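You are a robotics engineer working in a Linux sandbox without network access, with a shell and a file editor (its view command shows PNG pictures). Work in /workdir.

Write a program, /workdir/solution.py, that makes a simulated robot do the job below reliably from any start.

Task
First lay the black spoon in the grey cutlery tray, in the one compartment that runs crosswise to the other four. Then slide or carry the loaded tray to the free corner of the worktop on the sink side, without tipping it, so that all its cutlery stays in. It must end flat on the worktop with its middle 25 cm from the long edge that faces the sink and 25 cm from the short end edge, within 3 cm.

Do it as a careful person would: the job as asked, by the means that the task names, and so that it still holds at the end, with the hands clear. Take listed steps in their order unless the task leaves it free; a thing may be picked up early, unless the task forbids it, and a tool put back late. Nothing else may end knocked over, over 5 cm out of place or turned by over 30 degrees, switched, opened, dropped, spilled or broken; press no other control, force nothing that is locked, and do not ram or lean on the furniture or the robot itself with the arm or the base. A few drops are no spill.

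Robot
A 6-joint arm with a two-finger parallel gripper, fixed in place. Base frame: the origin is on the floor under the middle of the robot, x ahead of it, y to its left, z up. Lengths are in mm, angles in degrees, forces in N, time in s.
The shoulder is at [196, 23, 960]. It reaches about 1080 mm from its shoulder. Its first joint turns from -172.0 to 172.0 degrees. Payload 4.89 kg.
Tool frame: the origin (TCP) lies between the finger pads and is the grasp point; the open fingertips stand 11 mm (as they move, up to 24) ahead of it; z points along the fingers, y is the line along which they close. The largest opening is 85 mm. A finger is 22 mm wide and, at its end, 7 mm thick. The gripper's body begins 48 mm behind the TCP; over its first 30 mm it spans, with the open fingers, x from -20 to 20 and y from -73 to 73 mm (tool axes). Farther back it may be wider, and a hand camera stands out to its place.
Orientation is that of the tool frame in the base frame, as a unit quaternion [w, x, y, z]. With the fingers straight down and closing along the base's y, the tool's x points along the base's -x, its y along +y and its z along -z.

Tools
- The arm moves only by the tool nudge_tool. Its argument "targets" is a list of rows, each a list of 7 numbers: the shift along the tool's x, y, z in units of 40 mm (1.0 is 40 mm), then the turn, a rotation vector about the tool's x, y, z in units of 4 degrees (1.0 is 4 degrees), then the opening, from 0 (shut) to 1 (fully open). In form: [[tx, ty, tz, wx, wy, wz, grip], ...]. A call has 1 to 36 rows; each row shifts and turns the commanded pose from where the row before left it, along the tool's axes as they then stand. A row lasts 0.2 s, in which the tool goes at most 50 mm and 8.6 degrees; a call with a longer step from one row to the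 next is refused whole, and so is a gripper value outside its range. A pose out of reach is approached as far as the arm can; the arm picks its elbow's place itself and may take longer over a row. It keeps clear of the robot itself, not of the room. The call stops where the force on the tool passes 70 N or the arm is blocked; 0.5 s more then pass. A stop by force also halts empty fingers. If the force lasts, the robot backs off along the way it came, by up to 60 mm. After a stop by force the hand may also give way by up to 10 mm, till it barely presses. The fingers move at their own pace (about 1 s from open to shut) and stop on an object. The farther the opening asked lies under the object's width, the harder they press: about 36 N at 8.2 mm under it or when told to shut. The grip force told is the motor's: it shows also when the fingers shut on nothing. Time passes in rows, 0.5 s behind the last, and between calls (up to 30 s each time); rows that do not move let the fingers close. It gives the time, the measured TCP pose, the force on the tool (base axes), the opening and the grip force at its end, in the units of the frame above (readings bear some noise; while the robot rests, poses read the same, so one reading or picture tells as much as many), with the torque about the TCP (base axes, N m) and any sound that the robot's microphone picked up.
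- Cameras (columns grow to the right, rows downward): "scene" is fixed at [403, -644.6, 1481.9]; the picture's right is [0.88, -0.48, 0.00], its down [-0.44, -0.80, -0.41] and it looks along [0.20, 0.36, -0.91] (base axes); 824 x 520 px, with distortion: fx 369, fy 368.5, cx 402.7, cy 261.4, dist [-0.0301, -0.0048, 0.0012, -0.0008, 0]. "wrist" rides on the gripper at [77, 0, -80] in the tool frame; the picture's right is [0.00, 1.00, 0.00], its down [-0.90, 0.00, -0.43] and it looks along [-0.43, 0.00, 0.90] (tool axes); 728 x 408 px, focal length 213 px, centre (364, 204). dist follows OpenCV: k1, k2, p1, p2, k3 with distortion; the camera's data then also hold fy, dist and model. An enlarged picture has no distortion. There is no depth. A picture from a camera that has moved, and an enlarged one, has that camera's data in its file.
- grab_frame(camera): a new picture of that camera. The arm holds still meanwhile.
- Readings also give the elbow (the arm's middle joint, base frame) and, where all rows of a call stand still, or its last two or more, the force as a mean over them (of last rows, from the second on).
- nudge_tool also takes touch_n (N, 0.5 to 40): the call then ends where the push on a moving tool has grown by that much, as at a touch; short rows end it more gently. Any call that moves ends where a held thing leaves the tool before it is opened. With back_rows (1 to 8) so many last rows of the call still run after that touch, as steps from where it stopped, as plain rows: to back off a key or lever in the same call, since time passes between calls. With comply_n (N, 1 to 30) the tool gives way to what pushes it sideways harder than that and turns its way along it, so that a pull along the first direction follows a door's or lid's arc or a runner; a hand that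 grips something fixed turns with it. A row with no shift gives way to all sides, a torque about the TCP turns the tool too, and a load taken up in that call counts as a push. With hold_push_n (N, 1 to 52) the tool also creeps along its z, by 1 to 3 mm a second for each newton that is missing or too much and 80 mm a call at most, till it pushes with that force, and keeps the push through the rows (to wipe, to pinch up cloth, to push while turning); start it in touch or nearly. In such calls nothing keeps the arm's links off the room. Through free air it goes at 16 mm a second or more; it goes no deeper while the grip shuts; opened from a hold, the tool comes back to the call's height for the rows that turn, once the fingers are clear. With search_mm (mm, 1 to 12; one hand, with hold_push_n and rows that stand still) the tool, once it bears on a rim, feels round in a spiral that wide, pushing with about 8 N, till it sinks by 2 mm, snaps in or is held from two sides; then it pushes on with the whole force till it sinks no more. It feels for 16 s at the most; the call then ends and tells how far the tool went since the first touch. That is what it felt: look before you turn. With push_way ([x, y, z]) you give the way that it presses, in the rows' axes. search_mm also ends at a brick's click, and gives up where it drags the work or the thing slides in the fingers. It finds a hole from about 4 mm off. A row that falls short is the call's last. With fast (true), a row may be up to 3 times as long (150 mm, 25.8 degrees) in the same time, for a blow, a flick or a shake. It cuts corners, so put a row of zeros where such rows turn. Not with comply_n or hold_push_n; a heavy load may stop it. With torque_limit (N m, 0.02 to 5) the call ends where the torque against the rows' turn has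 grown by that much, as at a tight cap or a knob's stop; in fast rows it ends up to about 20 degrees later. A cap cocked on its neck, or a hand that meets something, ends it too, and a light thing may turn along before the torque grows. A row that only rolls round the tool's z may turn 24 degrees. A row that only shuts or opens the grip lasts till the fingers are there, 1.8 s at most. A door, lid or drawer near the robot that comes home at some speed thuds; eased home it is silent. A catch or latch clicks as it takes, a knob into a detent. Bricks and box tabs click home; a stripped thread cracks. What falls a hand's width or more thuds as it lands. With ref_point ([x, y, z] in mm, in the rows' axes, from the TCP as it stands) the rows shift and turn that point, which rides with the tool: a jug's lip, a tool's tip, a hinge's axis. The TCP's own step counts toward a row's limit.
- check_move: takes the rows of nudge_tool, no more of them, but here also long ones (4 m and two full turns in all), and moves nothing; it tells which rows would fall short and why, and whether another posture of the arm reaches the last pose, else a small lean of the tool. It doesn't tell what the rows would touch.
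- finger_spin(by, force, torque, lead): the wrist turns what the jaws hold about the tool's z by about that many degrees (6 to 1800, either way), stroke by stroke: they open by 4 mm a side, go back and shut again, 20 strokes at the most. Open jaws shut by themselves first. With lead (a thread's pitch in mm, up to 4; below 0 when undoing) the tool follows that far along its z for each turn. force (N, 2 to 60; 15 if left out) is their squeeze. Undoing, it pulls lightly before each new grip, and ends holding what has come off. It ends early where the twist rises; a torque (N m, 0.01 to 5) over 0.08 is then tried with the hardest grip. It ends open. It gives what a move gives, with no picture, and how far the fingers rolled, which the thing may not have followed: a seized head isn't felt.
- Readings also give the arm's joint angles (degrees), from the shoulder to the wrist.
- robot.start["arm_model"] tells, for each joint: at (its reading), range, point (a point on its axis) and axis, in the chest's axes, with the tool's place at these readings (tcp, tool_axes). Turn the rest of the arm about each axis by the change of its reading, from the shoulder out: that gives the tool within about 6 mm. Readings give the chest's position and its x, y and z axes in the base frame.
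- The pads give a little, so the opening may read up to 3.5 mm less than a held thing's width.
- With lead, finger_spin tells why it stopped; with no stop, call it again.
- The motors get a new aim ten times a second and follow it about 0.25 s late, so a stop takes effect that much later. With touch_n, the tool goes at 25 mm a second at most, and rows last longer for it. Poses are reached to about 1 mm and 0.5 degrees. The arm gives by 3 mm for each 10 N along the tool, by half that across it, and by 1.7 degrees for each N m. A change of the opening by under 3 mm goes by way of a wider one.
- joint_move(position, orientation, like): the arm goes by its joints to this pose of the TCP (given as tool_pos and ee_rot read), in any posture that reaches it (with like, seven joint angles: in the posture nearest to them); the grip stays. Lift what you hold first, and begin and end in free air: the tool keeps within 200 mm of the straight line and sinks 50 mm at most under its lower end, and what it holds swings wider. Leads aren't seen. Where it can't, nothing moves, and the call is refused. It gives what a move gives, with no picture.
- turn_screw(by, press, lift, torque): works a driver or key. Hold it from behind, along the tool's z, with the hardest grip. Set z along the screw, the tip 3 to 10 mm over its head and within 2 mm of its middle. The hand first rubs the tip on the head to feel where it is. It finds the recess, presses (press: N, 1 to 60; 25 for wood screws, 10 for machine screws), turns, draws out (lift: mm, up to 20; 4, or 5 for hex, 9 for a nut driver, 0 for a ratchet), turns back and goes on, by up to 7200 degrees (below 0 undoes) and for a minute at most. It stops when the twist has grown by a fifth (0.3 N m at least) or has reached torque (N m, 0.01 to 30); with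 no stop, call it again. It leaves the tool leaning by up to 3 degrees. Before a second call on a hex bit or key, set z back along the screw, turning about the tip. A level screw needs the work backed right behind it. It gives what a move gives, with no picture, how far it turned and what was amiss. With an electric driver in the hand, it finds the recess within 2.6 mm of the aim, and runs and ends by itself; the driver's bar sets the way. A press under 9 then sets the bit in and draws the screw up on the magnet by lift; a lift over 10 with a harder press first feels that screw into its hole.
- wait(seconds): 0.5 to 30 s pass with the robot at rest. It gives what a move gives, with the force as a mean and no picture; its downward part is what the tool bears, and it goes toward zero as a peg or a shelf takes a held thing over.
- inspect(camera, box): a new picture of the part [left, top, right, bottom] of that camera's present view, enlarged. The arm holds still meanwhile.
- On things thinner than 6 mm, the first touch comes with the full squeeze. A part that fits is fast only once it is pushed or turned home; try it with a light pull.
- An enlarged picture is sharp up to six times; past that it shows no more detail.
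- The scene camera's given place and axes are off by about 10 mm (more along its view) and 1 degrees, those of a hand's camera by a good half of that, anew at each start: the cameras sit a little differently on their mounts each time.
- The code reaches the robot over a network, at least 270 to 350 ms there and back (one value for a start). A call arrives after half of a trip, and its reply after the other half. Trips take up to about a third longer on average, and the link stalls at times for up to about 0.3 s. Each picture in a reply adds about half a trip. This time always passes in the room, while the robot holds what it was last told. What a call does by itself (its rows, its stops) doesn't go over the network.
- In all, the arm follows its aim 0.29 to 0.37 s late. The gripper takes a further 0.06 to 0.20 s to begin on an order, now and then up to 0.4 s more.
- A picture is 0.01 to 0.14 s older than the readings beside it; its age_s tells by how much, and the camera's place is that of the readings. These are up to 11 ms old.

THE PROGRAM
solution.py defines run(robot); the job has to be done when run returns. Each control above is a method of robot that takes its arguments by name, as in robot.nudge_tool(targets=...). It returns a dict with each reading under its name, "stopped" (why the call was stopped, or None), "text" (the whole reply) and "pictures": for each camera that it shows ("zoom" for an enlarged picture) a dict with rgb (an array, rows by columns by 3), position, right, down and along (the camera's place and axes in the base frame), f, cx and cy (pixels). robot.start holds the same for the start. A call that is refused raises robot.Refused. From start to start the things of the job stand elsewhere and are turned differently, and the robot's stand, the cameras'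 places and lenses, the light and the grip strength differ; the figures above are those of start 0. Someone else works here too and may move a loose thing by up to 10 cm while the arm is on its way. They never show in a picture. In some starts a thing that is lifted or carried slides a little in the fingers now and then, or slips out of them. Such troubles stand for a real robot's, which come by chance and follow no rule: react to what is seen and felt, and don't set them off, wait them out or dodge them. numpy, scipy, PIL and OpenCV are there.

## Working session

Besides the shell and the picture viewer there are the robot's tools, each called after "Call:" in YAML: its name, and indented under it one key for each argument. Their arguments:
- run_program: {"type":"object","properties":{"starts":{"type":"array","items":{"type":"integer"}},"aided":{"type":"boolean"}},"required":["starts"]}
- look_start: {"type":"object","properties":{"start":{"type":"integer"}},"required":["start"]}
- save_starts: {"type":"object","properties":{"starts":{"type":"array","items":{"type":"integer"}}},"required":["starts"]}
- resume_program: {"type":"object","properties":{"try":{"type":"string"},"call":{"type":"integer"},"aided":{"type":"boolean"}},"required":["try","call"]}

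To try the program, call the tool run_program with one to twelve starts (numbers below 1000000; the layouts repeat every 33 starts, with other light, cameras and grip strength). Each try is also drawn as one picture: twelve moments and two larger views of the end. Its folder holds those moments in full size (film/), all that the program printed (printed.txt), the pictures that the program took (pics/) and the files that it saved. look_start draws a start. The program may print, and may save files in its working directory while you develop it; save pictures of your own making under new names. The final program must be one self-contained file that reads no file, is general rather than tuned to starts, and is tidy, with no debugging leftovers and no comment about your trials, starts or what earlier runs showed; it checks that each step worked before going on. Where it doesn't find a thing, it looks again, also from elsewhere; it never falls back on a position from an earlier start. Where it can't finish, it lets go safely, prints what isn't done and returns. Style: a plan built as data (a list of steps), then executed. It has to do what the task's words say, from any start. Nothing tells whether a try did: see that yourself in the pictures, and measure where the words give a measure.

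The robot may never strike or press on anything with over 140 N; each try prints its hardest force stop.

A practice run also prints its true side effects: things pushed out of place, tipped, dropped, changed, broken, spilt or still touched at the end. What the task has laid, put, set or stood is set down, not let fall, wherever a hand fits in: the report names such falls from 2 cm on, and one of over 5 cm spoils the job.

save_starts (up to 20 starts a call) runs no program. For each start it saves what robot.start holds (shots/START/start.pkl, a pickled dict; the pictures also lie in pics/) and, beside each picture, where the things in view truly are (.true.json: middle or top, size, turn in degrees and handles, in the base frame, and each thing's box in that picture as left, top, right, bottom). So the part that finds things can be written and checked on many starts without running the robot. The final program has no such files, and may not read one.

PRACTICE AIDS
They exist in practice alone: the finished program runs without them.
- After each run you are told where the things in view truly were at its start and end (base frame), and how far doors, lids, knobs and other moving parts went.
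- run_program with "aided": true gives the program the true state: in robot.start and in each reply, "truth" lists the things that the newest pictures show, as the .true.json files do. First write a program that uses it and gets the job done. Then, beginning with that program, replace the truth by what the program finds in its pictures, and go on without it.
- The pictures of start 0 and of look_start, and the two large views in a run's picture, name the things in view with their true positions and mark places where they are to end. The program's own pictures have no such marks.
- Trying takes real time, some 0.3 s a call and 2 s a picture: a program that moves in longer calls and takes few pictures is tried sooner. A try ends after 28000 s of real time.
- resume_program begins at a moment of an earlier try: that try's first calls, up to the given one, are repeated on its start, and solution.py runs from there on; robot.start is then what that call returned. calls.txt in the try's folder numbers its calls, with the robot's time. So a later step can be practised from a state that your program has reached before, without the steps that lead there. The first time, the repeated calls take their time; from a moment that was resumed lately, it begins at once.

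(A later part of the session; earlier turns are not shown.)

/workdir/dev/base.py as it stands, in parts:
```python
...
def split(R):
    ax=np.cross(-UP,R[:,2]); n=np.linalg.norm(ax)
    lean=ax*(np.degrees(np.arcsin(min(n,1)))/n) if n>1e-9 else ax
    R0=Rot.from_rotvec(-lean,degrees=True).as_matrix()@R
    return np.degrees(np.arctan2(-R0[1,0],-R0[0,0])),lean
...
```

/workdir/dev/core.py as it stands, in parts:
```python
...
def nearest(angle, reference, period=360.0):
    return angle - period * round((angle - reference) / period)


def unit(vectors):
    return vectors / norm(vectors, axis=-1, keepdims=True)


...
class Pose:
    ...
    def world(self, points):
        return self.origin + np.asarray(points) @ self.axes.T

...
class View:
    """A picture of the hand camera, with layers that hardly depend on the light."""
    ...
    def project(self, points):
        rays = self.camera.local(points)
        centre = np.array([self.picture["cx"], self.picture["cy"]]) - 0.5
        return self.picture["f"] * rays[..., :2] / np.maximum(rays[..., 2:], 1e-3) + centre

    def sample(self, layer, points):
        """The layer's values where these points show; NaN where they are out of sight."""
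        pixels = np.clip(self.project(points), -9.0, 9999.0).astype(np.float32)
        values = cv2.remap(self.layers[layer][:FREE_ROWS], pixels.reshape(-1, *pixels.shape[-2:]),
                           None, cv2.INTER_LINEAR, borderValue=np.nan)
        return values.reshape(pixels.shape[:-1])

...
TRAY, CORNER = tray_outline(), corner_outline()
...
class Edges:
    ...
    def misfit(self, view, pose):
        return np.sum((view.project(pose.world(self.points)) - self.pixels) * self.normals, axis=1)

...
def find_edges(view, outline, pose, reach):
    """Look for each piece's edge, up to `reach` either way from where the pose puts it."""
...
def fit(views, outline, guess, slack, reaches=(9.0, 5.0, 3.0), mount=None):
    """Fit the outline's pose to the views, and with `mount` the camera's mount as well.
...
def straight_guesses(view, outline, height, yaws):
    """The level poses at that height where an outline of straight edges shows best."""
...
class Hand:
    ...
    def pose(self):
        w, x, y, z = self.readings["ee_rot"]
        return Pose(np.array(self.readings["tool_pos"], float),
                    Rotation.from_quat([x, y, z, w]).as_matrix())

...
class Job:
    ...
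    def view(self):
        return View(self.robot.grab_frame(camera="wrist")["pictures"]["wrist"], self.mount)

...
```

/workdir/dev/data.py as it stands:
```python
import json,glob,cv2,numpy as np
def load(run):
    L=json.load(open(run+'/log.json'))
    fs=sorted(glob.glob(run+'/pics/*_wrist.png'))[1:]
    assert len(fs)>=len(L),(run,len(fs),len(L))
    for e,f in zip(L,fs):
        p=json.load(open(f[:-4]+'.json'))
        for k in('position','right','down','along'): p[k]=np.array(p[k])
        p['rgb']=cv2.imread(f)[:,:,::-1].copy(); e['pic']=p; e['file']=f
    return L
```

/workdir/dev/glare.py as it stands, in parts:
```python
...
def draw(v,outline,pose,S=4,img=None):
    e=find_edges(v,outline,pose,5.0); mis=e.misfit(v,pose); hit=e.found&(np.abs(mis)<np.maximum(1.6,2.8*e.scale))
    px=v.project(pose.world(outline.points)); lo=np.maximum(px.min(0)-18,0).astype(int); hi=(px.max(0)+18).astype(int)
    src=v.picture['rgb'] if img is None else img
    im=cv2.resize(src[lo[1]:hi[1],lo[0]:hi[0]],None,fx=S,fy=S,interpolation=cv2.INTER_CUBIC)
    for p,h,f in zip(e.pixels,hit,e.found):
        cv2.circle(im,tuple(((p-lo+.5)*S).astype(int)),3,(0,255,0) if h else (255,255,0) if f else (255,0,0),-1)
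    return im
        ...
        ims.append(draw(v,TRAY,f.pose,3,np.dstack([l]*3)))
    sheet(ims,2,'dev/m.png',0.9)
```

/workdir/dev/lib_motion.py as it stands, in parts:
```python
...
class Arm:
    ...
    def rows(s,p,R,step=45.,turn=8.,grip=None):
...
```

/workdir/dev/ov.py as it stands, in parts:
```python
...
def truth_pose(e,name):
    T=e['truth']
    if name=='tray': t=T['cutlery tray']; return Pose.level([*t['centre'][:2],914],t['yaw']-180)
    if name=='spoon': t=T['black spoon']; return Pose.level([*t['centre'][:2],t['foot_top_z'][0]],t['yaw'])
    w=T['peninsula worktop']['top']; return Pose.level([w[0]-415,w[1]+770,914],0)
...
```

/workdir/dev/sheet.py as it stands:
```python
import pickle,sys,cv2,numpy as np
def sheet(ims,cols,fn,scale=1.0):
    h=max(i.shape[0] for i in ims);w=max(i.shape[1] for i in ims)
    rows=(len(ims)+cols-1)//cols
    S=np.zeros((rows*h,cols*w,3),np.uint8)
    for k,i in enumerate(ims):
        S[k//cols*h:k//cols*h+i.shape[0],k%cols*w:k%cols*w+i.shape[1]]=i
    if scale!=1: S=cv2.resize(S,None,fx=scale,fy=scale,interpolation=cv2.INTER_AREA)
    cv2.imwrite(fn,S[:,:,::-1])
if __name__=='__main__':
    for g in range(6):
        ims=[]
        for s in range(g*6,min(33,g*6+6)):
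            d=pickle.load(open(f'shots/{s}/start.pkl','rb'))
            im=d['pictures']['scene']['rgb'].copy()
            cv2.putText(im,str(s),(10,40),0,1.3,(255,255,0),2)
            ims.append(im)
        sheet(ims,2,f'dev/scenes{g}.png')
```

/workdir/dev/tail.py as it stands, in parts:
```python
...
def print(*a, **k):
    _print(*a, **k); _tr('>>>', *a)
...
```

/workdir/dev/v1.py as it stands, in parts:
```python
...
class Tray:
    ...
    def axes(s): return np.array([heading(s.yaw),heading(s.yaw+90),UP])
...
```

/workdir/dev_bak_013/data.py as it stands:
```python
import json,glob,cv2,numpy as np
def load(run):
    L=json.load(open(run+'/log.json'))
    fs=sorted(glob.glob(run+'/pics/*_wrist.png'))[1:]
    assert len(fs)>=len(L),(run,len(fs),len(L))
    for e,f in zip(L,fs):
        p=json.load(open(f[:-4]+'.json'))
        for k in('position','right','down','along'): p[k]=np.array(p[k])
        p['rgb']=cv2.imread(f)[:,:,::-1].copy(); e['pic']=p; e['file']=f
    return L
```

Call:
run_program:
  starts: [126,133,2005,2007,2016,2034,2054,2059,2061,2129,2154,2100]
  aided: true

```text
start 126: the program ran to its end; ended at 285 s after 97 calls; force stops 0; side effects: none; picture: runs/032_start126/film.png
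truly, at the start (base frame, mm): black spoon middle [690.0, -602.0, 925.0], turned 174.0 degrees; tray top [751.0, -370.0, 918.0], turned 180.0 degrees; cutlery tray middle [751.0, -232.0, 939.0], turned 180.0 degrees; peninsula worktop top [815.0, -420.0, 914.0], turned 180.0 degrees
truly, at the end (base frame, mm): black spoon middle [645.0, -39.0, 929.0], turned 180.0 degrees; tray top [647.0, -38.0, 918.0], turned 180.0 degrees; cutlery tray middle [647.0, 100.0, 939.0], turned 180.0 degrees; peninsula worktop top [815.0, -420.0, 914.0], turned 180.0 degrees; dessert spoon middle [681.0, 133.0, 927.0], turned 90.0 degrees; fork middle [630.0, 133.0, 929.0], turned 90.0 degrees; fork middle [598.0, 133.0, 929.0], turned 90.0 degrees; kitchen scale tare button middle [954.0, 187.0, 933.0], slid to -0.0 (shut 0.0, open 2.0); plastic board middle [1040.0, -130.0, 919.0], turned -88.0 degrees
truly, parts that move: kitchen scale tare button slides from 0 (shut) to 2 (open) mm: -0 at the start, -0 to -0 on the way, -0 at the end; curry jar inner flap turns from 0 (shut) to 110 (open) degrees: -0 at the start, -0 to -0 on the way, -0 at the end; curry jar flip lid turns from 0 (shut) to 170 (open) degrees: 152 at the start, 152 to 152 on the way, 152 at the end
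VISION tray 1 right 60 0.55 true 60 0.55
VISION tray 2 right 74 0.48 true 74 0.48
VISION calibrate 7 319 0.4
VISION tray 9 right 74 0.52 true 74 0.52
Could not grip the spoon: the spoon does not show where it was
VISION tray 15 right 74 0.56 true 74 0.56
VISION tray 22 right 74 0.6 true 74 0.6
VISION tray 26 right 74 0.64 true 74 0.64
VISION confirm 28 19 0.56
The tray's middle is 247 mm from the long edge and 248 mm from the end edge.
VISION tray 30 right 74 0.68 true 74 0.68
Done: the spoon lies in the crosswise compartment and the tray stands at the corner.

start 133: the program ran to its end; ended at 228 s after 78 calls; force stops 0; side effects: none; picture: runs/032_start133/film.png
truly, at the start (base frame, mm): black spoon middle [599.0, -540.0, 925.0], turned -46.0 degrees; tray top [589.0, -390.0, 918.0], turned 180.0 degrees; cutlery tray middle [589.0, -252.0, 939.0], turned 180.0 degrees; peninsula worktop top [765.0, -370.0, 914.0], turned 180.0 degrees
truly, at the end (base frame, mm): black spoon middle [602.0, 14.0, 929.0], turned 1.0 degrees; tray top [602.0, 13.0, 918.0], turned -180.0 degrees; cutlery tray middle [601.0, 151.0, 939.0], turned -180.0 degrees; peninsula worktop top [765.0, -370.0, 914.0], turned 180.0 degrees; dessert spoon middle [636.0, 184.0, 927.0], turned 90.0 degrees; fork middle [583.0, 184.0, 929.0], turned 90.0 degrees; fork middle [551.0, 184.0, 929.0], turned 90.0 degrees; kitchen scale tare button middle [904.0, 191.0, 933.0], slid to -0.0 (shut 0.0, open 2.0); plastic board middle [990.0, -80.0, 919.0], turned -88.0 degrees
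truly, parts that move: kitchen scale tare button slides from 0 (shut) to 2 (open) mm: -0 at the start, -0 to -0 on the way, -0 at the end
VISION tray 1 right 74 0.6 true 74 0.6
VISION calibrate 6 317 0.44
VISION tray 8 right 74 0.6 true 74 0.6
VISION tray 19 right 74 0.68 true 74 0.68
The tray's middle is 250 mm from the long edge and 248 mm from the end edge.
Done: the spoon lies in the crosswise compartment and the tray stands at the corner.

start 2005: the program ran to its end; ended at 448 s after 168 calls; force stops 0; side effects: none; picture: runs/032_start2005/film.png
truly, at the start (base frame, mm): black spoon middle [533.0, -667.0, 925.0], turned 163.0 degrees; tray top [619.0, -469.0, 918.0], turned 180.0 degrees; cutlery tray middle [619.0, -331.0, 939.0], turned 180.0 degrees; peninsula worktop top [715.0, -420.0, 914.0], turned 180.0 degrees; fork middle [569.0, -298.0, 929.0], turned 90.0 degrees; fork middle [601.0, -298.0, 929.0], turned 90.0 degrees; dessert spoon middle [653.0, -298.0, 927.0], turned 90.0 degrees
truly, at the end (base frame, mm): black spoon middle [548.0, -40.0, 929.0], turned 178.0 degrees; tray top [548.0, -37.0, 918.0], turned 179.0 degrees; cutlery tray middle [550.0, 101.0, 939.0], turned 179.0 degrees; peninsula worktop top [715.0, -420.0, 914.0], turned 180.0 degrees; fork middle [533.0, 134.0, 929.0], turned 89.0 degrees; dessert spoon middle [585.0, 133.0, 927.0], turned 89.0 degrees; fork middle [501.0, 134.0, 929.0], turned 89.0 degrees; kitchen scale tare button middle [854.0, 68.0, 933.0], slid to -0.0 (shut 0.0, open 2.0); plastic board middle [940.0, -130.0, 919.0], turned -88.0 degrees; kitchen scale middle [940.0, 123.0, 923.0], turned -90.0 degrees
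truly, parts that move: curry jar inner flap turns from 0 (shut) to 110 (open) degrees: -0 at the start, -0 to -0 on the way, -0 at the end; curry jar flip lid turns from 0 (shut) to 170 (open) degrees: 152 at the start, 152 to 152 on the way, 152 at the end; kitchen scale tare button slides from 0 (shut) to 2 (open) mm: -0 at the start, -0 to -0 on the way, -0 at the end
Could not carry the spoon to the tray: stopped in row 7: the held thing left the tool; the commanded pose is now the measured one
Could not carry the spoon to the tray: stopped in row 7: the held thing left the tool; the commanded pose is now the measured one
Could not carry the spoon to the tray: stopped in row 5: the held thing left the tool; the commanded pose is now the measured one
Could not lay the spoon in the compartment: the spoon met something above the compartment's floor
VISION confirm 50 14 0.6
The tray's middle is 251 mm from the long edge and 248 mm from the end edge.
Done: the spoon lies in the crosswise compartment and the tray stands at the corner.

start 2007: the program ran to its end; ended at 222 s after 77 calls; force stops 0; side effects: none; picture: runs/032_start2007/film.png
truly, at the start (base frame, mm): black spoon middle [689.0, -602.0, 925.0], turned 174.0 degrees; tray top [751.0, -370.0, 918.0], turned 180.0 degrees; cutlery tray middle [751.0, -232.0, 939.0], turned 180.0 degrees; peninsula worktop top [815.0, -420.0, 914.0], turned 180.0 degrees; fork middle [701.0, -199.0, 929.0], turned 90.0 degrees; fork middle [733.0, -199.0, 929.0], turned 90.0 degrees; dessert spoon middle [785.0, -199.0, 927.0], turned 90.0 degrees
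truly, at the end (base frame, mm): black spoon middle [649.0, -40.0, 929.0], turned -179.0 degrees; tray top [650.0, -39.0, 918.0], turned -180.0 degrees; cutlery tray middle [650.0, 99.0, 939.0], turned -180.0 degrees; peninsula worktop top [815.0, -420.0, 914.0], turned 180.0 degrees; dessert spoon middle [685.0, 132.0, 927.0], turned 90.0 degrees; fork middle [632.0, 132.0, 929.0], turned 90.0 degrees; fork middle [600.0, 132.0, 929.0], turned 90.0 degrees; plastic board middle [1040.0, -130.0, 919.0], turned -88.0 degrees
truly, parts that move: kitchen scale tare button slides from 0 (shut) to 2 (open) mm: -0 at the start, -0 to -0 on the way, -0 at the end; curry jar flip lid turns from 0 (shut) to 170 (open) degrees: 152 at the start, 152 to 152 on the way, 152 at the end; curry jar inner flap turns from 0 (shut) to 110 (open) degrees: -0 at the start, -0 to -0 on the way, -0 at the end
VISION tray 1 WRONG 68 0.68 true 68 0.89
VISION calibrate 7 309 0.42
The tray's middle is 250 mm from the long edge and 250 mm from the end edge.
Done: the spoon lies in the crosswise compartment and the tray stands at the corner.

start 2016: the program ran to its end; ended at 218 s after 78 calls; force stops 0; side effects: none; picture: runs/032_start2016/film.png
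truly, at the start (base frame, mm): black spoon middle [507.0, -703.0, 925.0], turned 48.0 degrees; tray top [579.0, -515.0, 918.0], turned 180.0 degrees; cutlery tray middle [579.0, -377.0, 939.0], turned 180.0 degrees; peninsula worktop top [815.0, -470.0, 914.0], turned 180.0 degrees; fork middle [529.0, -344.0, 929.0], turned 90.0 degrees; fork middle [561.0, -344.0, 929.0], turned 90.0 degrees; dessert spoon middle [613.0, -344.0, 927.0], turned 90.0 degrees
truly, at the end (base frame, mm): black spoon middle [646.0, -86.0, 929.0], turned 0.0 degrees; tray top [647.0, -87.0, 918.0], turned -180.0 degrees; cutlery tray middle [646.0, 51.0, 939.0], turned -180.0 degrees; peninsula worktop top [815.0, -470.0, 914.0], turned 180.0 degrees; fork middle [628.0, 84.0, 929.0], turned 90.0 degrees; dessert spoon middle [680.0, 84.0, 927.0], turned 90.0 degrees; fork middle [596.0, 84.0, 929.0], turned 90.0 degrees; kitchen scale tare button middle [954.0, 31.0, 933.0], slid to -0.0 (shut 0.0, open 2.0); plastic board middle [1040.0, -180.0, 919.0], turned -88.0 degrees; kitchen scale middle [1040.0, 86.0, 923.0], turned -90.0 degrees
truly, parts that move: kitchen scale tare button slides from 0 (shut) to 2 (open) mm: -0 at the start, -0 to -0 on the way, -0 at the end
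VISION tray 1 right 57 0.71 true 57 0.71
The tray's middle is 246 mm from the long edge and 248 mm from the end edge.
Done: the spoon lies in the crosswise compartment and the tray stands at the corner.

start 2034: the program ran to its end; ended at 218 s after 81 calls; force stops 0; side effects: none; picture: runs/032_start2034/film.png
truly, at the start (base frame, mm): black spoon middle [418.0, -646.0, 925.0], turned 101.0 degrees; tray top [721.0, -441.0, 918.0], turned 180.0 degrees; cutlery tray middle [721.0, -303.0, 939.0], turned 180.0 degrees; peninsula worktop top [765.0, -420.0, 914.0], turned 180.0 degrees
truly, at the end (base frame, mm): black spoon middle [596.0, -38.0, 929.0], turned -179.0 degrees; tray top [596.0, -38.0, 918.0], turned -180.0 degrees; cutlery tray middle [595.0, 100.0, 939.0], turned -180.0 degrees; peninsula worktop top [765.0, -420.0, 914.0], turned 180.0 degrees; dessert spoon middle [630.0, 133.0, 927.0], turned 90.0 degrees; fork middle [577.0, 133.0, 929.0], turned 90.0 degrees; fork middle [545.0, 132.0, 929.0], turned 90.0 degrees; kitchen scale tare button middle [904.0, 70.0, 933.0], slid to -0.0 (shut 0.0, open 2.0); plastic board middle [990.0, -130.0, 919.0], turned -88.0 degrees; kitchen scale middle [990.0, 125.0, 923.0], turned -90.0 degrees
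truly, parts that move: curry jar inner flap turns from 0 (shut) to 110 (open) degrees: -0 at the start, -0 to -0 on the way, -0 at the end; curry jar flip lid turns from 0 (shut) to 170 (open) degrees: 152 at the start, 152 to 152 on the way, 152 at the end; kitchen scale tare button slides from 0 (shut) to 2 (open) mm: -0 at the start, -0 to -0 on the way, -0 at the end
The tray's middle is 246 mm from the long edge and 250 mm from the end edge.
Done: the spoon lies in the crosswise compartment and the tray stands at the corner.

start 2054: the program ran to its end; ended at 208 s after 77 calls; force stops 0; side effects: none; picture: runs/032_start2054/film.png
truly, at the start (base frame, mm): black spoon middle [541.0, -731.0, 925.0], turned 54.0 degrees; tray top [557.0, -402.0, 918.0], turned 180.0 degrees; cutlery tray middle [557.0, -264.0, 939.0], turned 180.0 degrees; peninsula worktop top [765.0, -420.0, 914.0], turned 180.0 degrees; dessert spoon middle [591.0, -231.0, 927.0], turned 90.0 degrees; fork middle [539.0, -231.0, 929.0], turned 90.0 degrees; fork middle [507.0, -231.0, 929.0], turned 90.0 degrees; kitchen scale tare button middle [904.0, 161.0, 933.0], slid to -0.0 (shut 0.0, open 2.0)
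truly, at the end (base frame, mm): black spoon middle [593.0, -37.0, 929.0], turned 1.0 degrees; tray top [596.0, -34.0, 918.0], turned 179.0 degrees; cutlery tray middle [598.0, 104.0, 939.0], turned 179.0 degrees; peninsula worktop top [765.0, -420.0, 914.0], turned 180.0 degrees; fork middle [580.0, 137.0, 929.0], turned 89.0 degrees; dessert spoon middle [633.0, 136.0, 927.0], turned 89.0 degrees; fork middle [548.0, 137.0, 929.0], turned 89.0 degrees; kitchen scale tare button middle [904.0, 161.0, 933.0], slid to -0.0 (shut 0.0, open 2.0); plastic board middle [990.0, -130.0, 919.0], turned -88.0 degrees
truly, parts that move: kitchen scale tare button slides from 0 (shut) to 2 (open) mm: -0 at the start, -0 to -0 on the way, -0 at the end
The tray's middle is 249 mm from the long edge and 245 mm from the end edge.
Done: the spoon lies in the crosswise compartment and the tray stands at the corner.

start 2059: the program ran to its end; ended at 292 s after 114 calls; force stops 0; side effects: none; picture: runs/032_start2059/film.png
truly, at the start (base frame, mm): black spoon middle [480.0, -624.0, 925.0], turned 157.0 degrees; tray top [619.0, -462.0, 918.0], turned 180.0 degrees; cutlery tray middle [619.0, -324.0, 939.0], turned 180.0 degrees; peninsula worktop top [765.0, -370.0, 914.0], turned 180.0 degrees; fork middle [569.0, -291.0, 929.0], turned 90.0 degrees; fork middle [601.0, -291.0, 929.0], turned 90.0 degrees
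truly, at the end (base frame, mm): black spoon middle [597.0, 12.0, 929.0], turned -179.0 degrees; tray top [600.0, 14.0, 918.0], turned 180.0 degrees; cutlery tray middle [600.0, 152.0, 939.0], turned 180.0 degrees; peninsula worktop top [765.0, -370.0, 914.0], turned 180.0 degrees; fork middle [582.0, 185.0, 929.0], turned 90.0 degrees; dessert spoon middle [634.0, 185.0, 927.0], turned 90.0 degrees; fork middle [550.0, 185.0, 929.0], turned 90.0 degrees; kitchen scale tare button middle [904.0, 197.0, 933.0], slid to -0.0 (shut 0.0, open 2.0); plastic board middle [990.0, -80.0, 919.0], turned -88.0 degrees
truly, parts that move: kitchen scale tare button slides from 0 (shut) to 2 (open) mm: -0 at the start, -0 to -0 on the way, -0 at the end; curry jar flip lid turns from 0 (shut) to 170 (open) degrees: 152 at the start, 152 to 152 on the way, 152 at the end
Could not grip the spoon: the spoon does not show where it was
Could not carry the spoon to the tray: stopped in row 9: the held thing left the tool; the commanded pose is now the measured one
The tray's middle is 251 mm from the long edge and 248 mm from the end edge.
Done: the spoon lies in the crosswise compartment and the tray stands at the corner.

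start 2061: the program ran to its end; ended at 263 s after 95 calls; force stops 0; side effects: none; picture: runs/032_start2061/film.png
truly, at the start (base frame, mm): black spoon middle [649.0, -608.0, 925.0], turned -16.0 degrees; tray top [679.0, -504.0, 918.0], turned 180.0 degrees; cutlery tray middle [679.0, -366.0, 939.0], turned 180.0 degrees; peninsula worktop top [815.0, -470.0, 914.0], turned 180.0 degrees
truly, at the end (base frame, mm): black spoon middle [648.0, -87.0, 929.0], turned 1.0 degrees; tray top [650.0, -86.0, 918.0], turned -180.0 degrees; cutlery tray middle [649.0, 52.0, 939.0], turned -180.0 degrees; peninsula worktop top [815.0, -470.0, 914.0], turned 180.0 degrees; dessert spoon middle [683.0, 86.0, 927.0], turned 90.0 degrees; fork middle [631.0, 85.0, 929.0], turned 90.0 degrees; fork middle [599.0, 85.0, 929.0], turned 90.0 degrees; kitchen scale tare button middle [915.0, 65.0, 933.0], slid to -0.0 (shut 0.0, open 2.0); plastic board middle [1040.0, -180.0, 919.0], turned -88.0 degrees; kitchen scale middle [1001.0, 120.0, 923.0], turned -90.0 degrees
truly, parts that move: kitchen scale tare button slides from 0 (shut) to 2 (open) mm: -0 at the start, -0 to -0 on the way, -0 at the end
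VISION tray 1 WRONG 60 0.53 true 74 0.48
VISION calibrate 6 310 0.54
VISION tray 8 right 74 0.48 true 74 0.48
Could not grip the spoon: the spoon does not show where it was
VISION tray 14 right 74 0.48 true 74 0.48
VISION tray 21 right 74 0.6 true 74 0.6
VISION tray 25 right 74 0.6 true 74 0.6
The tray's middle is 248 mm from the long edge and 246 mm from the end edge.
Done: the spoon lies in the crosswise compartment and the tray stands at the corner.

start 2129: the program ran to its end; ended at 211 s after 81 calls; force stops 0; side effects: none; picture: runs/032_start2129/film.png
truly, at the start (base frame, mm): black spoon middle [767.0, -664.0, 925.0], turned -173.0 degrees; tray top [726.0, -400.0, 918.0], turned 180.0 degrees; cutlery tray middle [726.0, -262.0, 939.0], turned 180.0 degrees; peninsula worktop top [815.0, -420.0, 914.0], turned 180.0 degrees; fork middle [676.0, -229.0, 929.0], turned 90.0 degrees; fork middle [708.0, -229.0, 929.0], turned 90.0 degrees; dessert spoon middle [760.0, -229.0, 927.0], turned 90.0 degrees; kitchen scale tare button middle [907.0, 115.0, 933.0], slid to -0.0 (shut 0.0, open 2.0)
truly, at the end (base frame, mm): black spoon middle [649.0, -41.0, 929.0], turned -180.0 degrees; tray top [649.0, -40.0, 918.0], turned 180.0 degrees; cutlery tray middle [649.0, 98.0, 939.0], turned 180.0 degrees; peninsula worktop top [815.0, -420.0, 914.0], turned 180.0 degrees; fork middle [631.0, 131.0, 929.0], turned 90.0 degrees; dessert spoon middle [683.0, 131.0, 927.0], turned 90.0 degrees; fork middle [599.0, 131.0, 929.0], turned 90.0 degrees; kitchen scale tare button middle [907.0, 115.0, 933.0], slid to -0.0 (shut 0.0, open 2.0); plastic board middle [1040.0, -130.0, 919.0], turned -88.0 degrees; kitchen scale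 middle [993.0, 170.0, 923.0], turned -90.0 degrees
truly, parts that move: kitchen scale tare button slides from 0 (shut) to 2 (open) mm: -0 at the start, -0 to -0 on the way, -0 at the end; curry jar flip lid turns from 0 (shut) to 170 (open) degrees: 152 at the start, 152 to 152 on the way, 152 at the end; curry jar inner flap turns from 0 (shut) to 110 (open) degrees: -0 at the start, -0 to -0 on the way, -0 at the end
The tray's middle is 249 mm from the long edge and 250 mm from the end edge.
Done: the spoon lies in the crosswise compartment and the tray stands at the corner.

start 2154: the program ran to its end; ended at 344 s after 130 calls; force stops 0; side effects: none; picture: runs/032_start2154/film.png
truly, at the start (base frame, mm): black spoon middle [546.0, -526.0, 925.0], turned -162.0 degrees; tray top [564.0, -338.0, 918.0], turned 180.0 degrees; cutlery tray middle [564.0, -200.0, 939.0], turned 180.0 degrees; peninsula worktop top [715.0, -370.0, 914.0], turned 180.0 degrees; fork middle [514.0, -167.0, 929.0], turned 90.0 degrees; fork middle [546.0, -167.0, 929.0], turned 90.0 degrees
truly, at the end (base frame, mm): black spoon middle [546.0, 13.0, 929.0], turned 179.0 degrees; tray top [549.0, 14.0, 918.0], turned 180.0 degrees; cutlery tray middle [550.0, 152.0, 939.0], turned 180.0 degrees; peninsula worktop top [715.0, -370.0, 914.0], turned 180.0 degrees; fork middle [532.0, 185.0, 929.0], turned 90.0 degrees; dessert spoon middle [585.0, 185.0, 927.0], turned 90.0 degrees; fork middle [500.0, 185.0, 929.0], turned 90.0 degrees; plastic board middle [940.0, -80.0, 919.0], turned -88.0 degrees
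truly, parts that move: curry jar flip lid turns from 0 (shut) to 170 (open) degrees: 152 at the start, 152 to 152 on the way, 152 at the end; kitchen scale tare button slides from 0 (shut) to 2 (open) mm: -0 at the start, -0 to -0 on the way, -0 at the end
VISION calibrate 7 313 0.62
Could not grip the spoon: the spoon does not show where it was
Could not carry the spoon to the tray: stopped in row 7: the held thing left the tool; the commanded pose is now the measured one
Could not carry the spoon to the tray: stopped in row 7: the held thing left the tool; the commanded pose is now the measured one
The tray's middle is 250 mm from the long edge and 248 mm from the end edge.
Done: the spoon lies in the crosswise compartment and the tray stands at the corner.

start 2100: the program ran to its end; ended at 401 s after 153 calls; force stops 0; side effects: none; picture: runs/032_start2100/film.png
truly, at the start (base frame, mm): black spoon middle [418.0, -646.0, 925.0], turned 101.0 degrees; tray top [721.0, -441.0, 918.0], turned 180.0 degrees; cutlery tray middle [721.0, -303.0, 939.0], turned 180.0 degrees; peninsula worktop top [765.0, -420.0, 914.0], turned 180.0 degrees
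truly, at the end (base frame, mm): black spoon middle [600.0, -42.0, 929.0], turned 179.0 degrees; tray top [602.0, -43.0, 918.0], turned 180.0 degrees; cutlery tray middle [602.0, 95.0, 939.0], turned 180.0 degrees; peninsula worktop top [765.0, -420.0, 914.0], turned 180.0 degrees; fork middle [584.0, 128.0, 929.0], turned 90.0 degrees; dessert spoon middle [636.0, 128.0, 927.0], turned 90.0 degrees; fork middle [552.0, 128.0, 929.0], turned 90.0 degrees; kitchen scale tare button middle [904.0, 70.0, 933.0], slid to -0.0 (shut 0.0, open 2.0); plastic board middle [990.0, -130.0, 919.0], turned -88.0 degrees; kitchen scale middle [990.0, 125.0, 923.0], turned -90.0 degrees
truly, parts that move: curry jar flip lid turns from 0 (shut) to 170 (open) degrees: 152 at the start, 152 to 152 on the way, 152 at the end; kitchen scale tare button slides from 0 (shut) to 2 (open) mm: -0 at the start, -0 to -0 on the way, -0 at the end; curry jar inner flap turns from 0 (shut) to 110 (open) degrees: -0 at the start, -0 to -0 on the way, -0 at the end
Could not grip the spoon: the spoon does not show where it was
Could not carry the spoon to the tray: stopped in row 16: the held thing left the tool; the commanded pose is now the measured one
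Could not carry the spoon to the tray: stopped in row 6: the held thing left the tool; the commanded pose is now the measured one
The tray's middle is 250 mm from the long edge and 253 mm from the end edge.
Done: the spoon lies in the crosswise compartment and the tray stands at the corner.
```

```bash
cd /workdir; cat > dev/g2.py <<'E'
import sys; sys.path.insert(0,'dev')
from glare import *
from data import load; from ov import truth_pose
ims=[]
for a in sys.argv[1:]:
    run,idx=a.split(':'); L=load('runs/'+run)
    for i in map(int,idx.split(',')):
        e=L[i]; v=View(e['pic'],np.array(L[-1]['mount'])); f=fit([v],TRAY,truth_pose(e,'tray'),[5,5,0,2,0],(4,3))
        im=draw(v,TRAY,f.pose,2)[:460,:520].copy(); cv2.putText(im,f'{run[9:]}:{i} {f.seen} {f.match:.2f}',(5,15),0,.5,(255,255,0)); ims.append(im)
sheet(ims,3,'dev/m.png',1)
E
python dev/g2.py 032_start2061:1,2,3,4,5,6 032_start2007:1,6,7
```

```text
(no output)
```

View /workdir/dev/m.png

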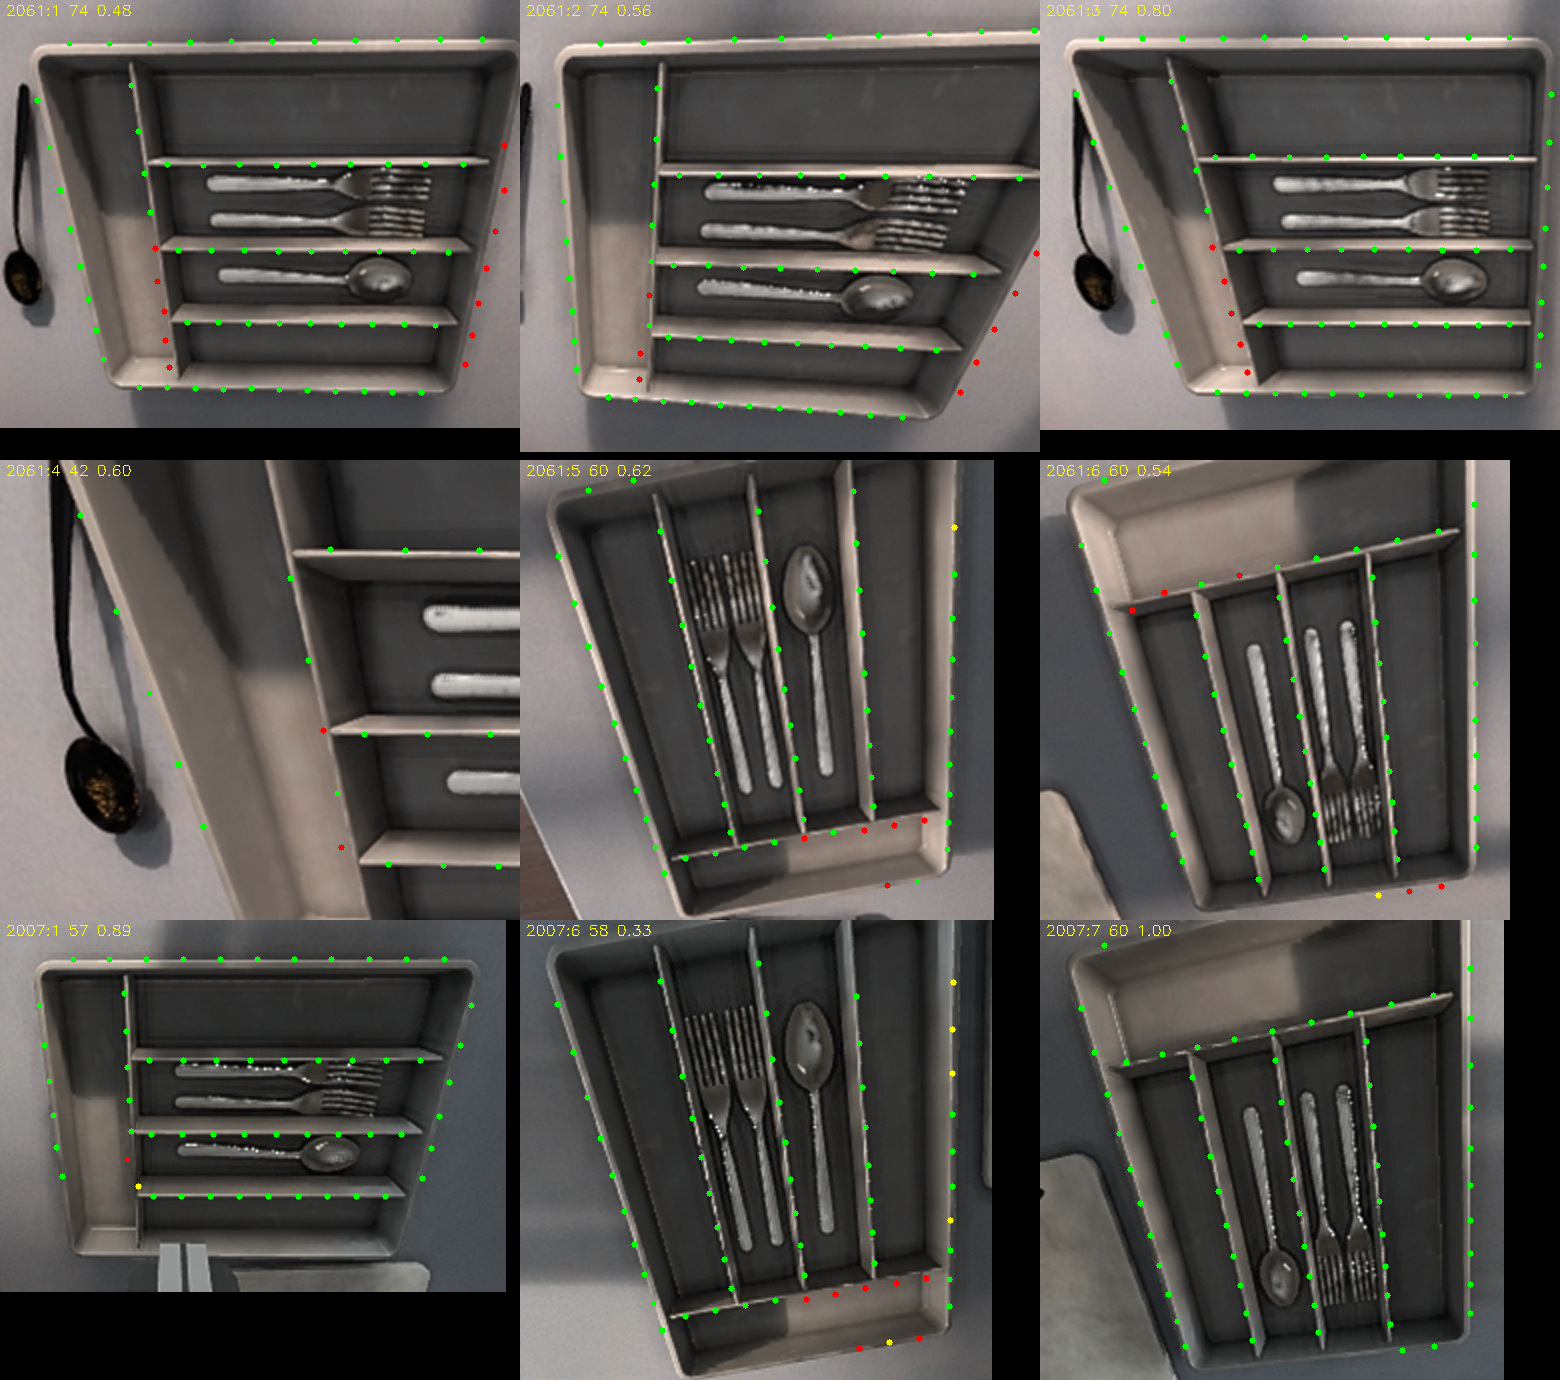

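```bash
cd /workdir; cat > dev/e_cache.py <<'E'
"""cache guesses and fits of the tray for recorded find_tray views"""
import sys,glob,pickle,os; sys.path.insert(0,'dev')
os.environ['OMP_NUM_THREADS']='1'
import core; from core import *
from data import load; from ov import truth_pose
from multiprocessing import Pool
cv2.setNumThreads(1)
def one(run):
    try: L=load(run)
    except Exception as ex: return []
    out=[]; idx=[i for i,e in enumerate(L) if 'find_tray' in e.get('stack',[]) and 'cutlery tray' in e['truth']]
    idx=idx[:3]+idx[-1:] if 'runs/03' not in run else idx[:4]+idx[-2:]
    for i in sorted(set(idx)):
        e=L[i]; v=View(e['pic'],np.array(e['mount'])); tp=truth_pose(e,'tray')
        G=straight_guesses(v,TRAY,e['level'],range(0,360,3))
        out.append(dict(run=run,i=i,tp=tp,guesses=G,fits=[fit([v],TRAY,g,[30,30,8,5,0]).pose for g in G],true=fit([v],TRAY,tp,[30,30,8,5,0]).pose))
    return out
if __name__=='__main__':
    runs=[r for r in sorted(glob.glob('runs/*')) if os.path.exists(r+'/log.json') and r[5:8]>='012']
    runs=[r for r in runs if r[5:8]>='030']+list({r.split('start')[1]:r for r in runs if r[5:8]<'030'}.values())
    print(len(runs))
    with Pool(2) as p: R=sum(p.map(one,runs,1),[])
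    pickle.dump(R,open('dev/fits.pkl','wb')); print(len(R))
E
time python dev/e_cache.py
```

```text
34
Still running in the background as job /tmp/bash_jobs.1000/a7a2596ed05f (pid 7937).
```

```bash
cd /workdir; cat /tmp/bash_jobs.1000/a7a2596ed05f/stdout /tmp/bash_jobs.1000/a7a2596ed05f/stderr; cat > dev/e_match.py <<'E'
import sys,glob,pickle,os; sys.path.insert(0,'dev')
import core; from core import *
from data import load
R=pickle.load(open('dev/fits.pkl','rb')); C={}
def prof(view,outline,pose,layer,reach=5.):
    points, normals = pose.world(outline.points), outline.normals @ pose.axes.T
    tangents = np.cross(pose.axes[:, 2], normals)
    offsets = np.arange(-reach - 2.0, reach + 2.1, 0.5)
    along = np.linspace(-0.45, 0.45, 13) * outline.piece
    patches = (points[:, None, None] + normals[:, None, None] * offsets[:, None, None] + tangents[:, None, None] * along[:, None])
    profiles = view.sample(layer, patches).mean(axis=2)
    pixels = view.project(points)
    across = unit(view.project(points + tangents) - pixels + 1e-9) @ [[0.0, 1.0], [-1.0, 0.0]]
    scale = np.abs(np.sum((view.project(points + normals) - pixels) * across, axis=1))
    seen = np.isfinite(profiles).all(axis=1) & (scale > 0.22) & (np.sum((points - view.camera.origin) * normals, axis=1) > 0.0)
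    return offsets, -2.0 * gaussian_filter1d(profiles[seen], 1.2, axis=1, order=1, mode="nearest")/scale[seen,None], seen
def feats(v,pose):
    e=find_edges(v,TRAY,pose,5.); hit=e.found&(np.abs(e.misfit(v,pose))<np.maximum(1.6,2.8*e.scale))
    o,l,seen=prof(v,TRAY,pose,'light'); _,t,_=prof(v,TRAY,pose,'tray')
    return dict(hit=hit,groups=e.groups,o=o,l=l,t=t,seen=seen)
out=[]
for r in R:
    if r['run'] not in C: C={r['run']:load(r['run'])}
    e=C[r['run']][r['i']]; v=View(e['pic'],np.array(e['mount'])); tp=r['tp']
    ok=lambda p:norm((p.origin-tp.origin)[:2])<19 and abs(nearest(p.yaw-tp.yaw,0))<3
    out.append(dict(name=r['run'][5:]+':%d'%r['i'],true=feats(v,r['true']),ok=[ok(p) for p in r['fits']],fits=[feats(v,p) for p in r['fits']],poses=[np.r_[p.origin-tp.origin,nearest(p.yaw-tp.yaw,0)].round() for p in r['fits']]))
pickle.dump(out,open('dev/feats.pkl','wb'))
E
python dev/e_match.py; cat > dev/e_var.py <<'E'
import pickle,numpy as np
F=pickle.load(open('dev/feats.pkl','rb'))
def match(f,hit): 
    g=[hit[f['groups']==k] for k in np.unique(f['groups'])]; return min((x.mean() for x in g if len(x)>=4),default=0.)
def var(layer,w,thr):
    def h(f):
        if layer is None or not len(f['hit']): return f['hit']
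        return f['hit']|(np.abs(f[layer][:,np.abs(f['o'])<=w]).max(axis=1)>thr)
    return h
if __name__=='__main__':
  print('rank of first right guess',np.bincount([o['ok'].index(True) if any(o['ok']) else 14 for o in F]))
  print([ (o['name'],len(o['true']['hit'])) for o in F if not any(o['ok'])])
  for layer,w,thr in [(None,0,0)]+[(l,w,t) for l in 'lt' for w in (2,3,4) for t in (.02,.03,.05,.08)]:
    h=var(layer,w,thr); T=[];W=[];wrong=0;mar=[]
    for o in F:
        if len(o['true']['hit'])<56: continue
        t=match(o['true'],h(o['true'])); T.append(t)
        bad=[(len(f['hit'])*(2*match(f,h(f))-1),match(f,h(f)),len(f['hit'])) for f,k in zip(o['fits'],o['ok']) if not k]
        W.append(max([b[1] for b in bad if b[2]>=56],default=0)); mar.append(len(o['true']['hit'])*(2*t-1)-max(bad,default=[0])[0])
    print(layer,w,thr,'true',np.percentile(T,[0,2,10,50]).round(2),'false',np.percentile(W,[50,90,98,100]).round(2),'margin',np.percentile(mar,[0,2,10,50]).round())
E
python dev/e_var.py
```

```text
34
152

real	9m54.515s
user	17m54.894s
sys	0m3.932s
rank of first right guess [145   1   1   3   1   0   0   0   0   0   0   0   0   0   1]
[('032_start2007:1', 68)]
None 0 0 true [0.48 0.48 0.72 0.96] false [0.68 0.72 0.78 0.95] margin [-6.  7. 20. 41.]
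l 2 0.02 true [1. 1. 1. 1.] false [0.91 0.95 0.98 1.  ] margin [-9.  3. 12. 21.]
l 2 0.03 true [1. 1. 1. 1.] false [0.86 0.95 0.96 0.96] margin [-2.  6. 12. 30.]
l 2 0.05 true [0.95 0.96 1.   1.  ] false [0.79 0.88 0.94 0.96] margin [ 9. 12. 21. 34.]
l 2 0.08 true [0.8  0.88 1.   1.  ] false [0.71 0.82 0.92 0.95] margin [12. 12. 25. 41.]
l 3 0.02 true [1. 1. 1. 1.] false [0.91 0.96 0.98 1.  ] margin [-9.  3.  6. 20.]
l 3 0.03 true [1. 1. 1. 1.] false [0.86 0.95 0.96 1.  ] margin [-9.  6. 12. 25.]
l 3 0.05 true [0.95 1.   1.   1.  ] false [0.84 0.9  0.95 0.96] margin [-2. 12. 20. 30.]
l 3 0.08 true [0.84 0.88 1.   1.  ] false [0.74 0.86 0.92 0.95] margin [12. 12. 25. 36.]
l 4 0.02 true [1. 1. 1. 1.] false [0.91 0.96 0.98 1.  ] margin [-9.  3.  6. 20.]
l 4 0.03 true [1. 1. 1. 1.] false [0.89 0.96 0.98 1.  ] margin [-9.  3. 12. 25.]
l 4 0.05 true [1. 1. 1. 1.] false [0.86 0.91 0.96 0.96] margin [-2.  6. 18. 30.]
l 4 0.08 true [0.86 0.96 1.   1.  ] false [0.82 0.9  0.92 0.95] margin [ 9. 12. 22. 30.]
t 2 0.02 true [0.88 0.92 1.   1.  ] false [0.91 0.96 1.   1.  ] margin [-2.  0.  6. 22.]
t 2 0.03 true [0.76 0.88 1.   1.  ] false [0.86 0.95 0.96 0.98] margin [-2.  6. 12. 25.]
t 2 0.05 true [0.68 0.73 0.96 1.  ] false [0.82 0.9  0.92 0.96] margin [ 6. 12. 18. 32.]
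t 2 0.08 true [0.68 0.72 0.96 1.  ] false [0.73 0.86 0.92 0.95] margin [ 0. 12. 18. 41.]
t 3 0.02 true [0.91 1.   1.   1.  ] false [0.91 0.97 1.   1.  ] margin [-2.  0.  3. 20.]
t 3 0.03 true [0.82 0.92 1.   1.  ] false [0.89 0.96 0.98 1.  ] margin [-2.  3.  6. 25.]
t 3 0.05 true [0.68 0.73 1.   1.  ] false [0.86 0.92 0.95 0.96] margin [-2.  6. 12. 30.]
t 3 0.08 true [0.68 0.72 0.96 1.  ] false [0.76 0.88 0.92 0.95] margin [12. 12. 18. 33.]
t 4 0.02 true [0.91 1.   1.   1.  ] false [0.95 1.   1.   1.  ] margin [-9.  0.  0. 19.]
t 4 0.03 true [0.86 0.96 1.   1.  ] false [0.91 0.96 1.   1.  ] margin [-9.  0.  6. 24.]
t 4 0.05 true [0.73 0.88 1.   1.  ] false [0.86 0.92 0.96 0.96] margin [-2.  6. 12. 29.]
t 4 0.08 true [0.68 0.72 0.96 1.  ] false [0.84 0.9  0.92 0.95] margin [ 0. 12. 18. 30.]
```

```bash
cd /workdir; cat > dev/e_var2.py <<'E'
import sys; sys.path.insert(0,'dev')
from e_var import *
for thr in (.05,.06,.07,.08,.1):
    h=var('l',2,thr); rows=[]
    for o in F:
        t=o['true']; n=len(t['hit'])
        if n<22: continue
        bad=[(len(f['hit'])*(2*match(f,h(f))-1),round(match(f,h(f)),2),len(f['hit']),p) for f,k,p in zip(o['fits'],o['ok'],o['poses']) if not k]
        b=max(bad,key=lambda x:x[0]); rows.append((round(n*(2*match(t,h(t))-1)-b[0]),o['name'],n,round(match(t,h(t)),2),b[1:]))
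    rows.sort(key=lambda r:r[0]); print(thr,'true',sorted(r[3] for r in rows)[:8], 'false74',sorted([r[4][0] for r in rows if r[4][1]>=70])[-8:])
    if thr==.07:
        for r in rows[:14]: print('  ',*r)
        for r in rows:
            if r[4][0]>.85: print(' hi',*r)
o=[o for o in F if o['name']=='032_start2007:1'][0]; print(o['poses'])
E
python dev/e_var2.py | sed 's/np.float64//g'; python - <<'E'
import sys,pickle; sys.path.insert(0,'/workdir/dev')
from core import *
R=pickle.load(open('/workdir/dev/fits.pkl','rb'))
r=[r for r in R if r['run'].endswith('2007') and r['i']==1][0]
for g in r['guesses']: print((g.origin-r['tp'].origin).round(),round(g.yaw))
print(r['true'].origin-r['tp'].origin,r['true'].yaw)
E
```

```text
0.05 true [(0.95), (0.96), (0.96), (0.96), (0.97), (1.0), (1.0), (1.0)] false74 [(0.88), (0.88), (0.88), (0.88), (0.88), (0.92), (0.92), (0.94)]
0.06 true [(0.95), (0.96), (0.96), (0.96), (0.96), (0.96), (0.96), (0.97)] false74 [(0.8), (0.8), (0.84), (0.88), (0.88), (0.92), (0.92), (0.92)]
0.07 true [(0.84), (0.88), (0.95), (0.96), (0.96), (0.96), (0.96), (0.96)] false74 [(0.8), (0.8), (0.8), (0.84), (0.88), (0.92), (0.92), (0.92)]
   12 032_start2129:24 74 1.0 ((0.92), 74, array([ -1.,  43.,   1., 180.]))
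   12 032_start2129:25 74 1.0 ((0.92), 74, array([  -1.,   44.,   -2., -180.]))
   12 013_start6:1 63 1.0 ((0.95), 57, array([ 62., -10.,  -1.,  -0.]))
   12 014_start13:2 74 1.0 ((0.92), 74, array([  6.,  25., -23.,   0.]))
   18 032_start133:8 74 1.0 ((0.88), 74, array([  -1.,   71.,   -2., -180.]))
   19 032_start2034:1 60 1.0 ((0.97), 44, array([ 68.,  -2., -10.,   1.]))
   19 014_start16:1 44 1.0 ((0.71), 60, array([77., -1., -2., -0.]))
   20 032_start2059:35 74 0.96 ((0.9), 59, array([73., -2., -2., -0.]))
   21 016_start25:1 60 1.0 ((0.93), 45, array([65.,  1.,  7., -1.]))
   21 016_start26:1 62 1.0 ((0.93), 47, array([64., 10.,  2.,  0.]))
   22 032_start2005:1 63 1.0 ((0.93), 48, array([75., -7., -7.,  0.]))
   23 032_start2100:1 59 1.0 ((0.93), 42, array([66., -5., -1., -0.]))
   24 032_start126:9 74 0.84 ((0.68), 74, array([  -2.,   74.,    1., -180.]))
   24 032_start133:15 74 1.0 ((0.84), 74, array([  -1.,   71.,   -2., -180.]))
 hi 12 032_start2129:24 74 1.0 ((0.92), 74, array([ -1.,  43.,   1., 180.]))
 hi 12 032_start2129:25 74 1.0 ((0.92), 74, array([  -1.,   44.,   -2., -180.]))
 hi 12 013_start6:1 63 1.0 ((0.95), 57, array([ 62., -10.,  -1.,  -0.]))
 hi 12 014_start13:2 74 1.0 ((0.92), 74, array([  6.,  25., -23.,   0.]))
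 hi 18 032_start133:8 74 1.0 ((0.88), 74, array([  -1.,   71.,   -2., -180.]))
 hi 19 032_start2034:1 60 1.0 ((0.97), 44, array([ 68.,  -2., -10.,   1.]))
 hi 20 032_start2059:35 74 0.96 ((0.9), 59, array([73., -2., -2., -0.]))
 hi 21 016_start25:1 60 1.0 ((0.93), 45, array([65.,  1.,  7., -1.]))
 hi 21 016_start26:1 62 1.0 ((0.93), 47, array([64., 10.,  2.,  0.]))
 hi 22 032_start2005:1 63 1.0 ((0.93), 48, array([75., -7., -7.,  0.]))
 hi 23 032_start2100:1 59 1.0 ((0.93), 42, array([66., -5., -1., -0.]))
 hi 25 032_start2129:1 63 1.0 ((0.88), 51, array([69., -5., -4.,  0.]))
 hi 25 017_start21:2 74 1.0 ((0.91), 60, array([70., -2.,  5.,  0.]))
 hi 25 017_start21:9 74 1.0 ((0.91), 60, array([69.,  1.,  0., -0.]))
 hi 30 032_start2005:15 74 1.0 ((0.86), 60, array([74., -1., -2., -0.]))
 hi 30 032_start2059:9 74 1.0 ((0.86), 60, array([73., -1., -1.,  0.]))
 hi 30 017_start24:2 74 1.0 ((0.86), 60, array([71.,  3., -4., -1.]))
 hi 30 016_start26:2 74 1.0 ((0.86), 60, array([69., 10., -0.,  0.]))
 hi 32 032_start2059:15 74 1.0 ((0.86), 59, array([73., -1., -1.,  0.]))
0.08 true [(0.8), (0.8), (0.86), (0.88), (0.96), (0.96), (0.96), (0.96)] false74 [(0.8), (0.8), (0.8), (0.84), (0.84), (0.92), (0.92), (0.92)]
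0.1 true [(0.6), (0.68), (0.72), (0.77), (0.92), (0.92), (0.94), (0.96)] false74 [(0.76), (0.76), (0.8), (0.84), (0.84), (0.88), (0.92), (0.92)]
[array([ -4.,  32.,  13., 179.]), array([-78.,  35.,   9., 180.]), array([ -5.,   2.,  12., 179.]), array([-77.,   3.,  10.,  -1.]), array([-77.,  75.,  12., 180.]), array([-78., -39.,  16.,  -1.]), array([-65.,  19., -16.,  -0.]), array([-80.,   3.,  10., 179.]), array([-78., -71.,   7.,  -1.]), array([-147.,    3.,   10.,   -1.]), array([-5., 23., 13., -1.]), array([ -5.,  35.,  14., 179.]), array([ -5., -39.,  14.,  -1.]), array([-78., -45.,  28.,  -1.])]
[-4. 32. -0.] 180
[-72.  32.  -0.] 180
[-4. 12. -0.] 180
[-68.  -0.  -0.] 0
[-72.  84.  -0.] 180
[-68. -32.  -0.] 0
[-68.  20.  -0.] 0
[-72.  12.  -0.] 180
[-68. -72.  -0.] 0
[-136.   -0.   -0.] 0
[ 4. 20. -0.] -3
[ 1. 32. -0.] 177
[  1. -36.  -0.] -3
[-67. -32.  -0.] -3
[-4.61855646  1.63593644 12.1018685 ] -0.7087794010177474
```

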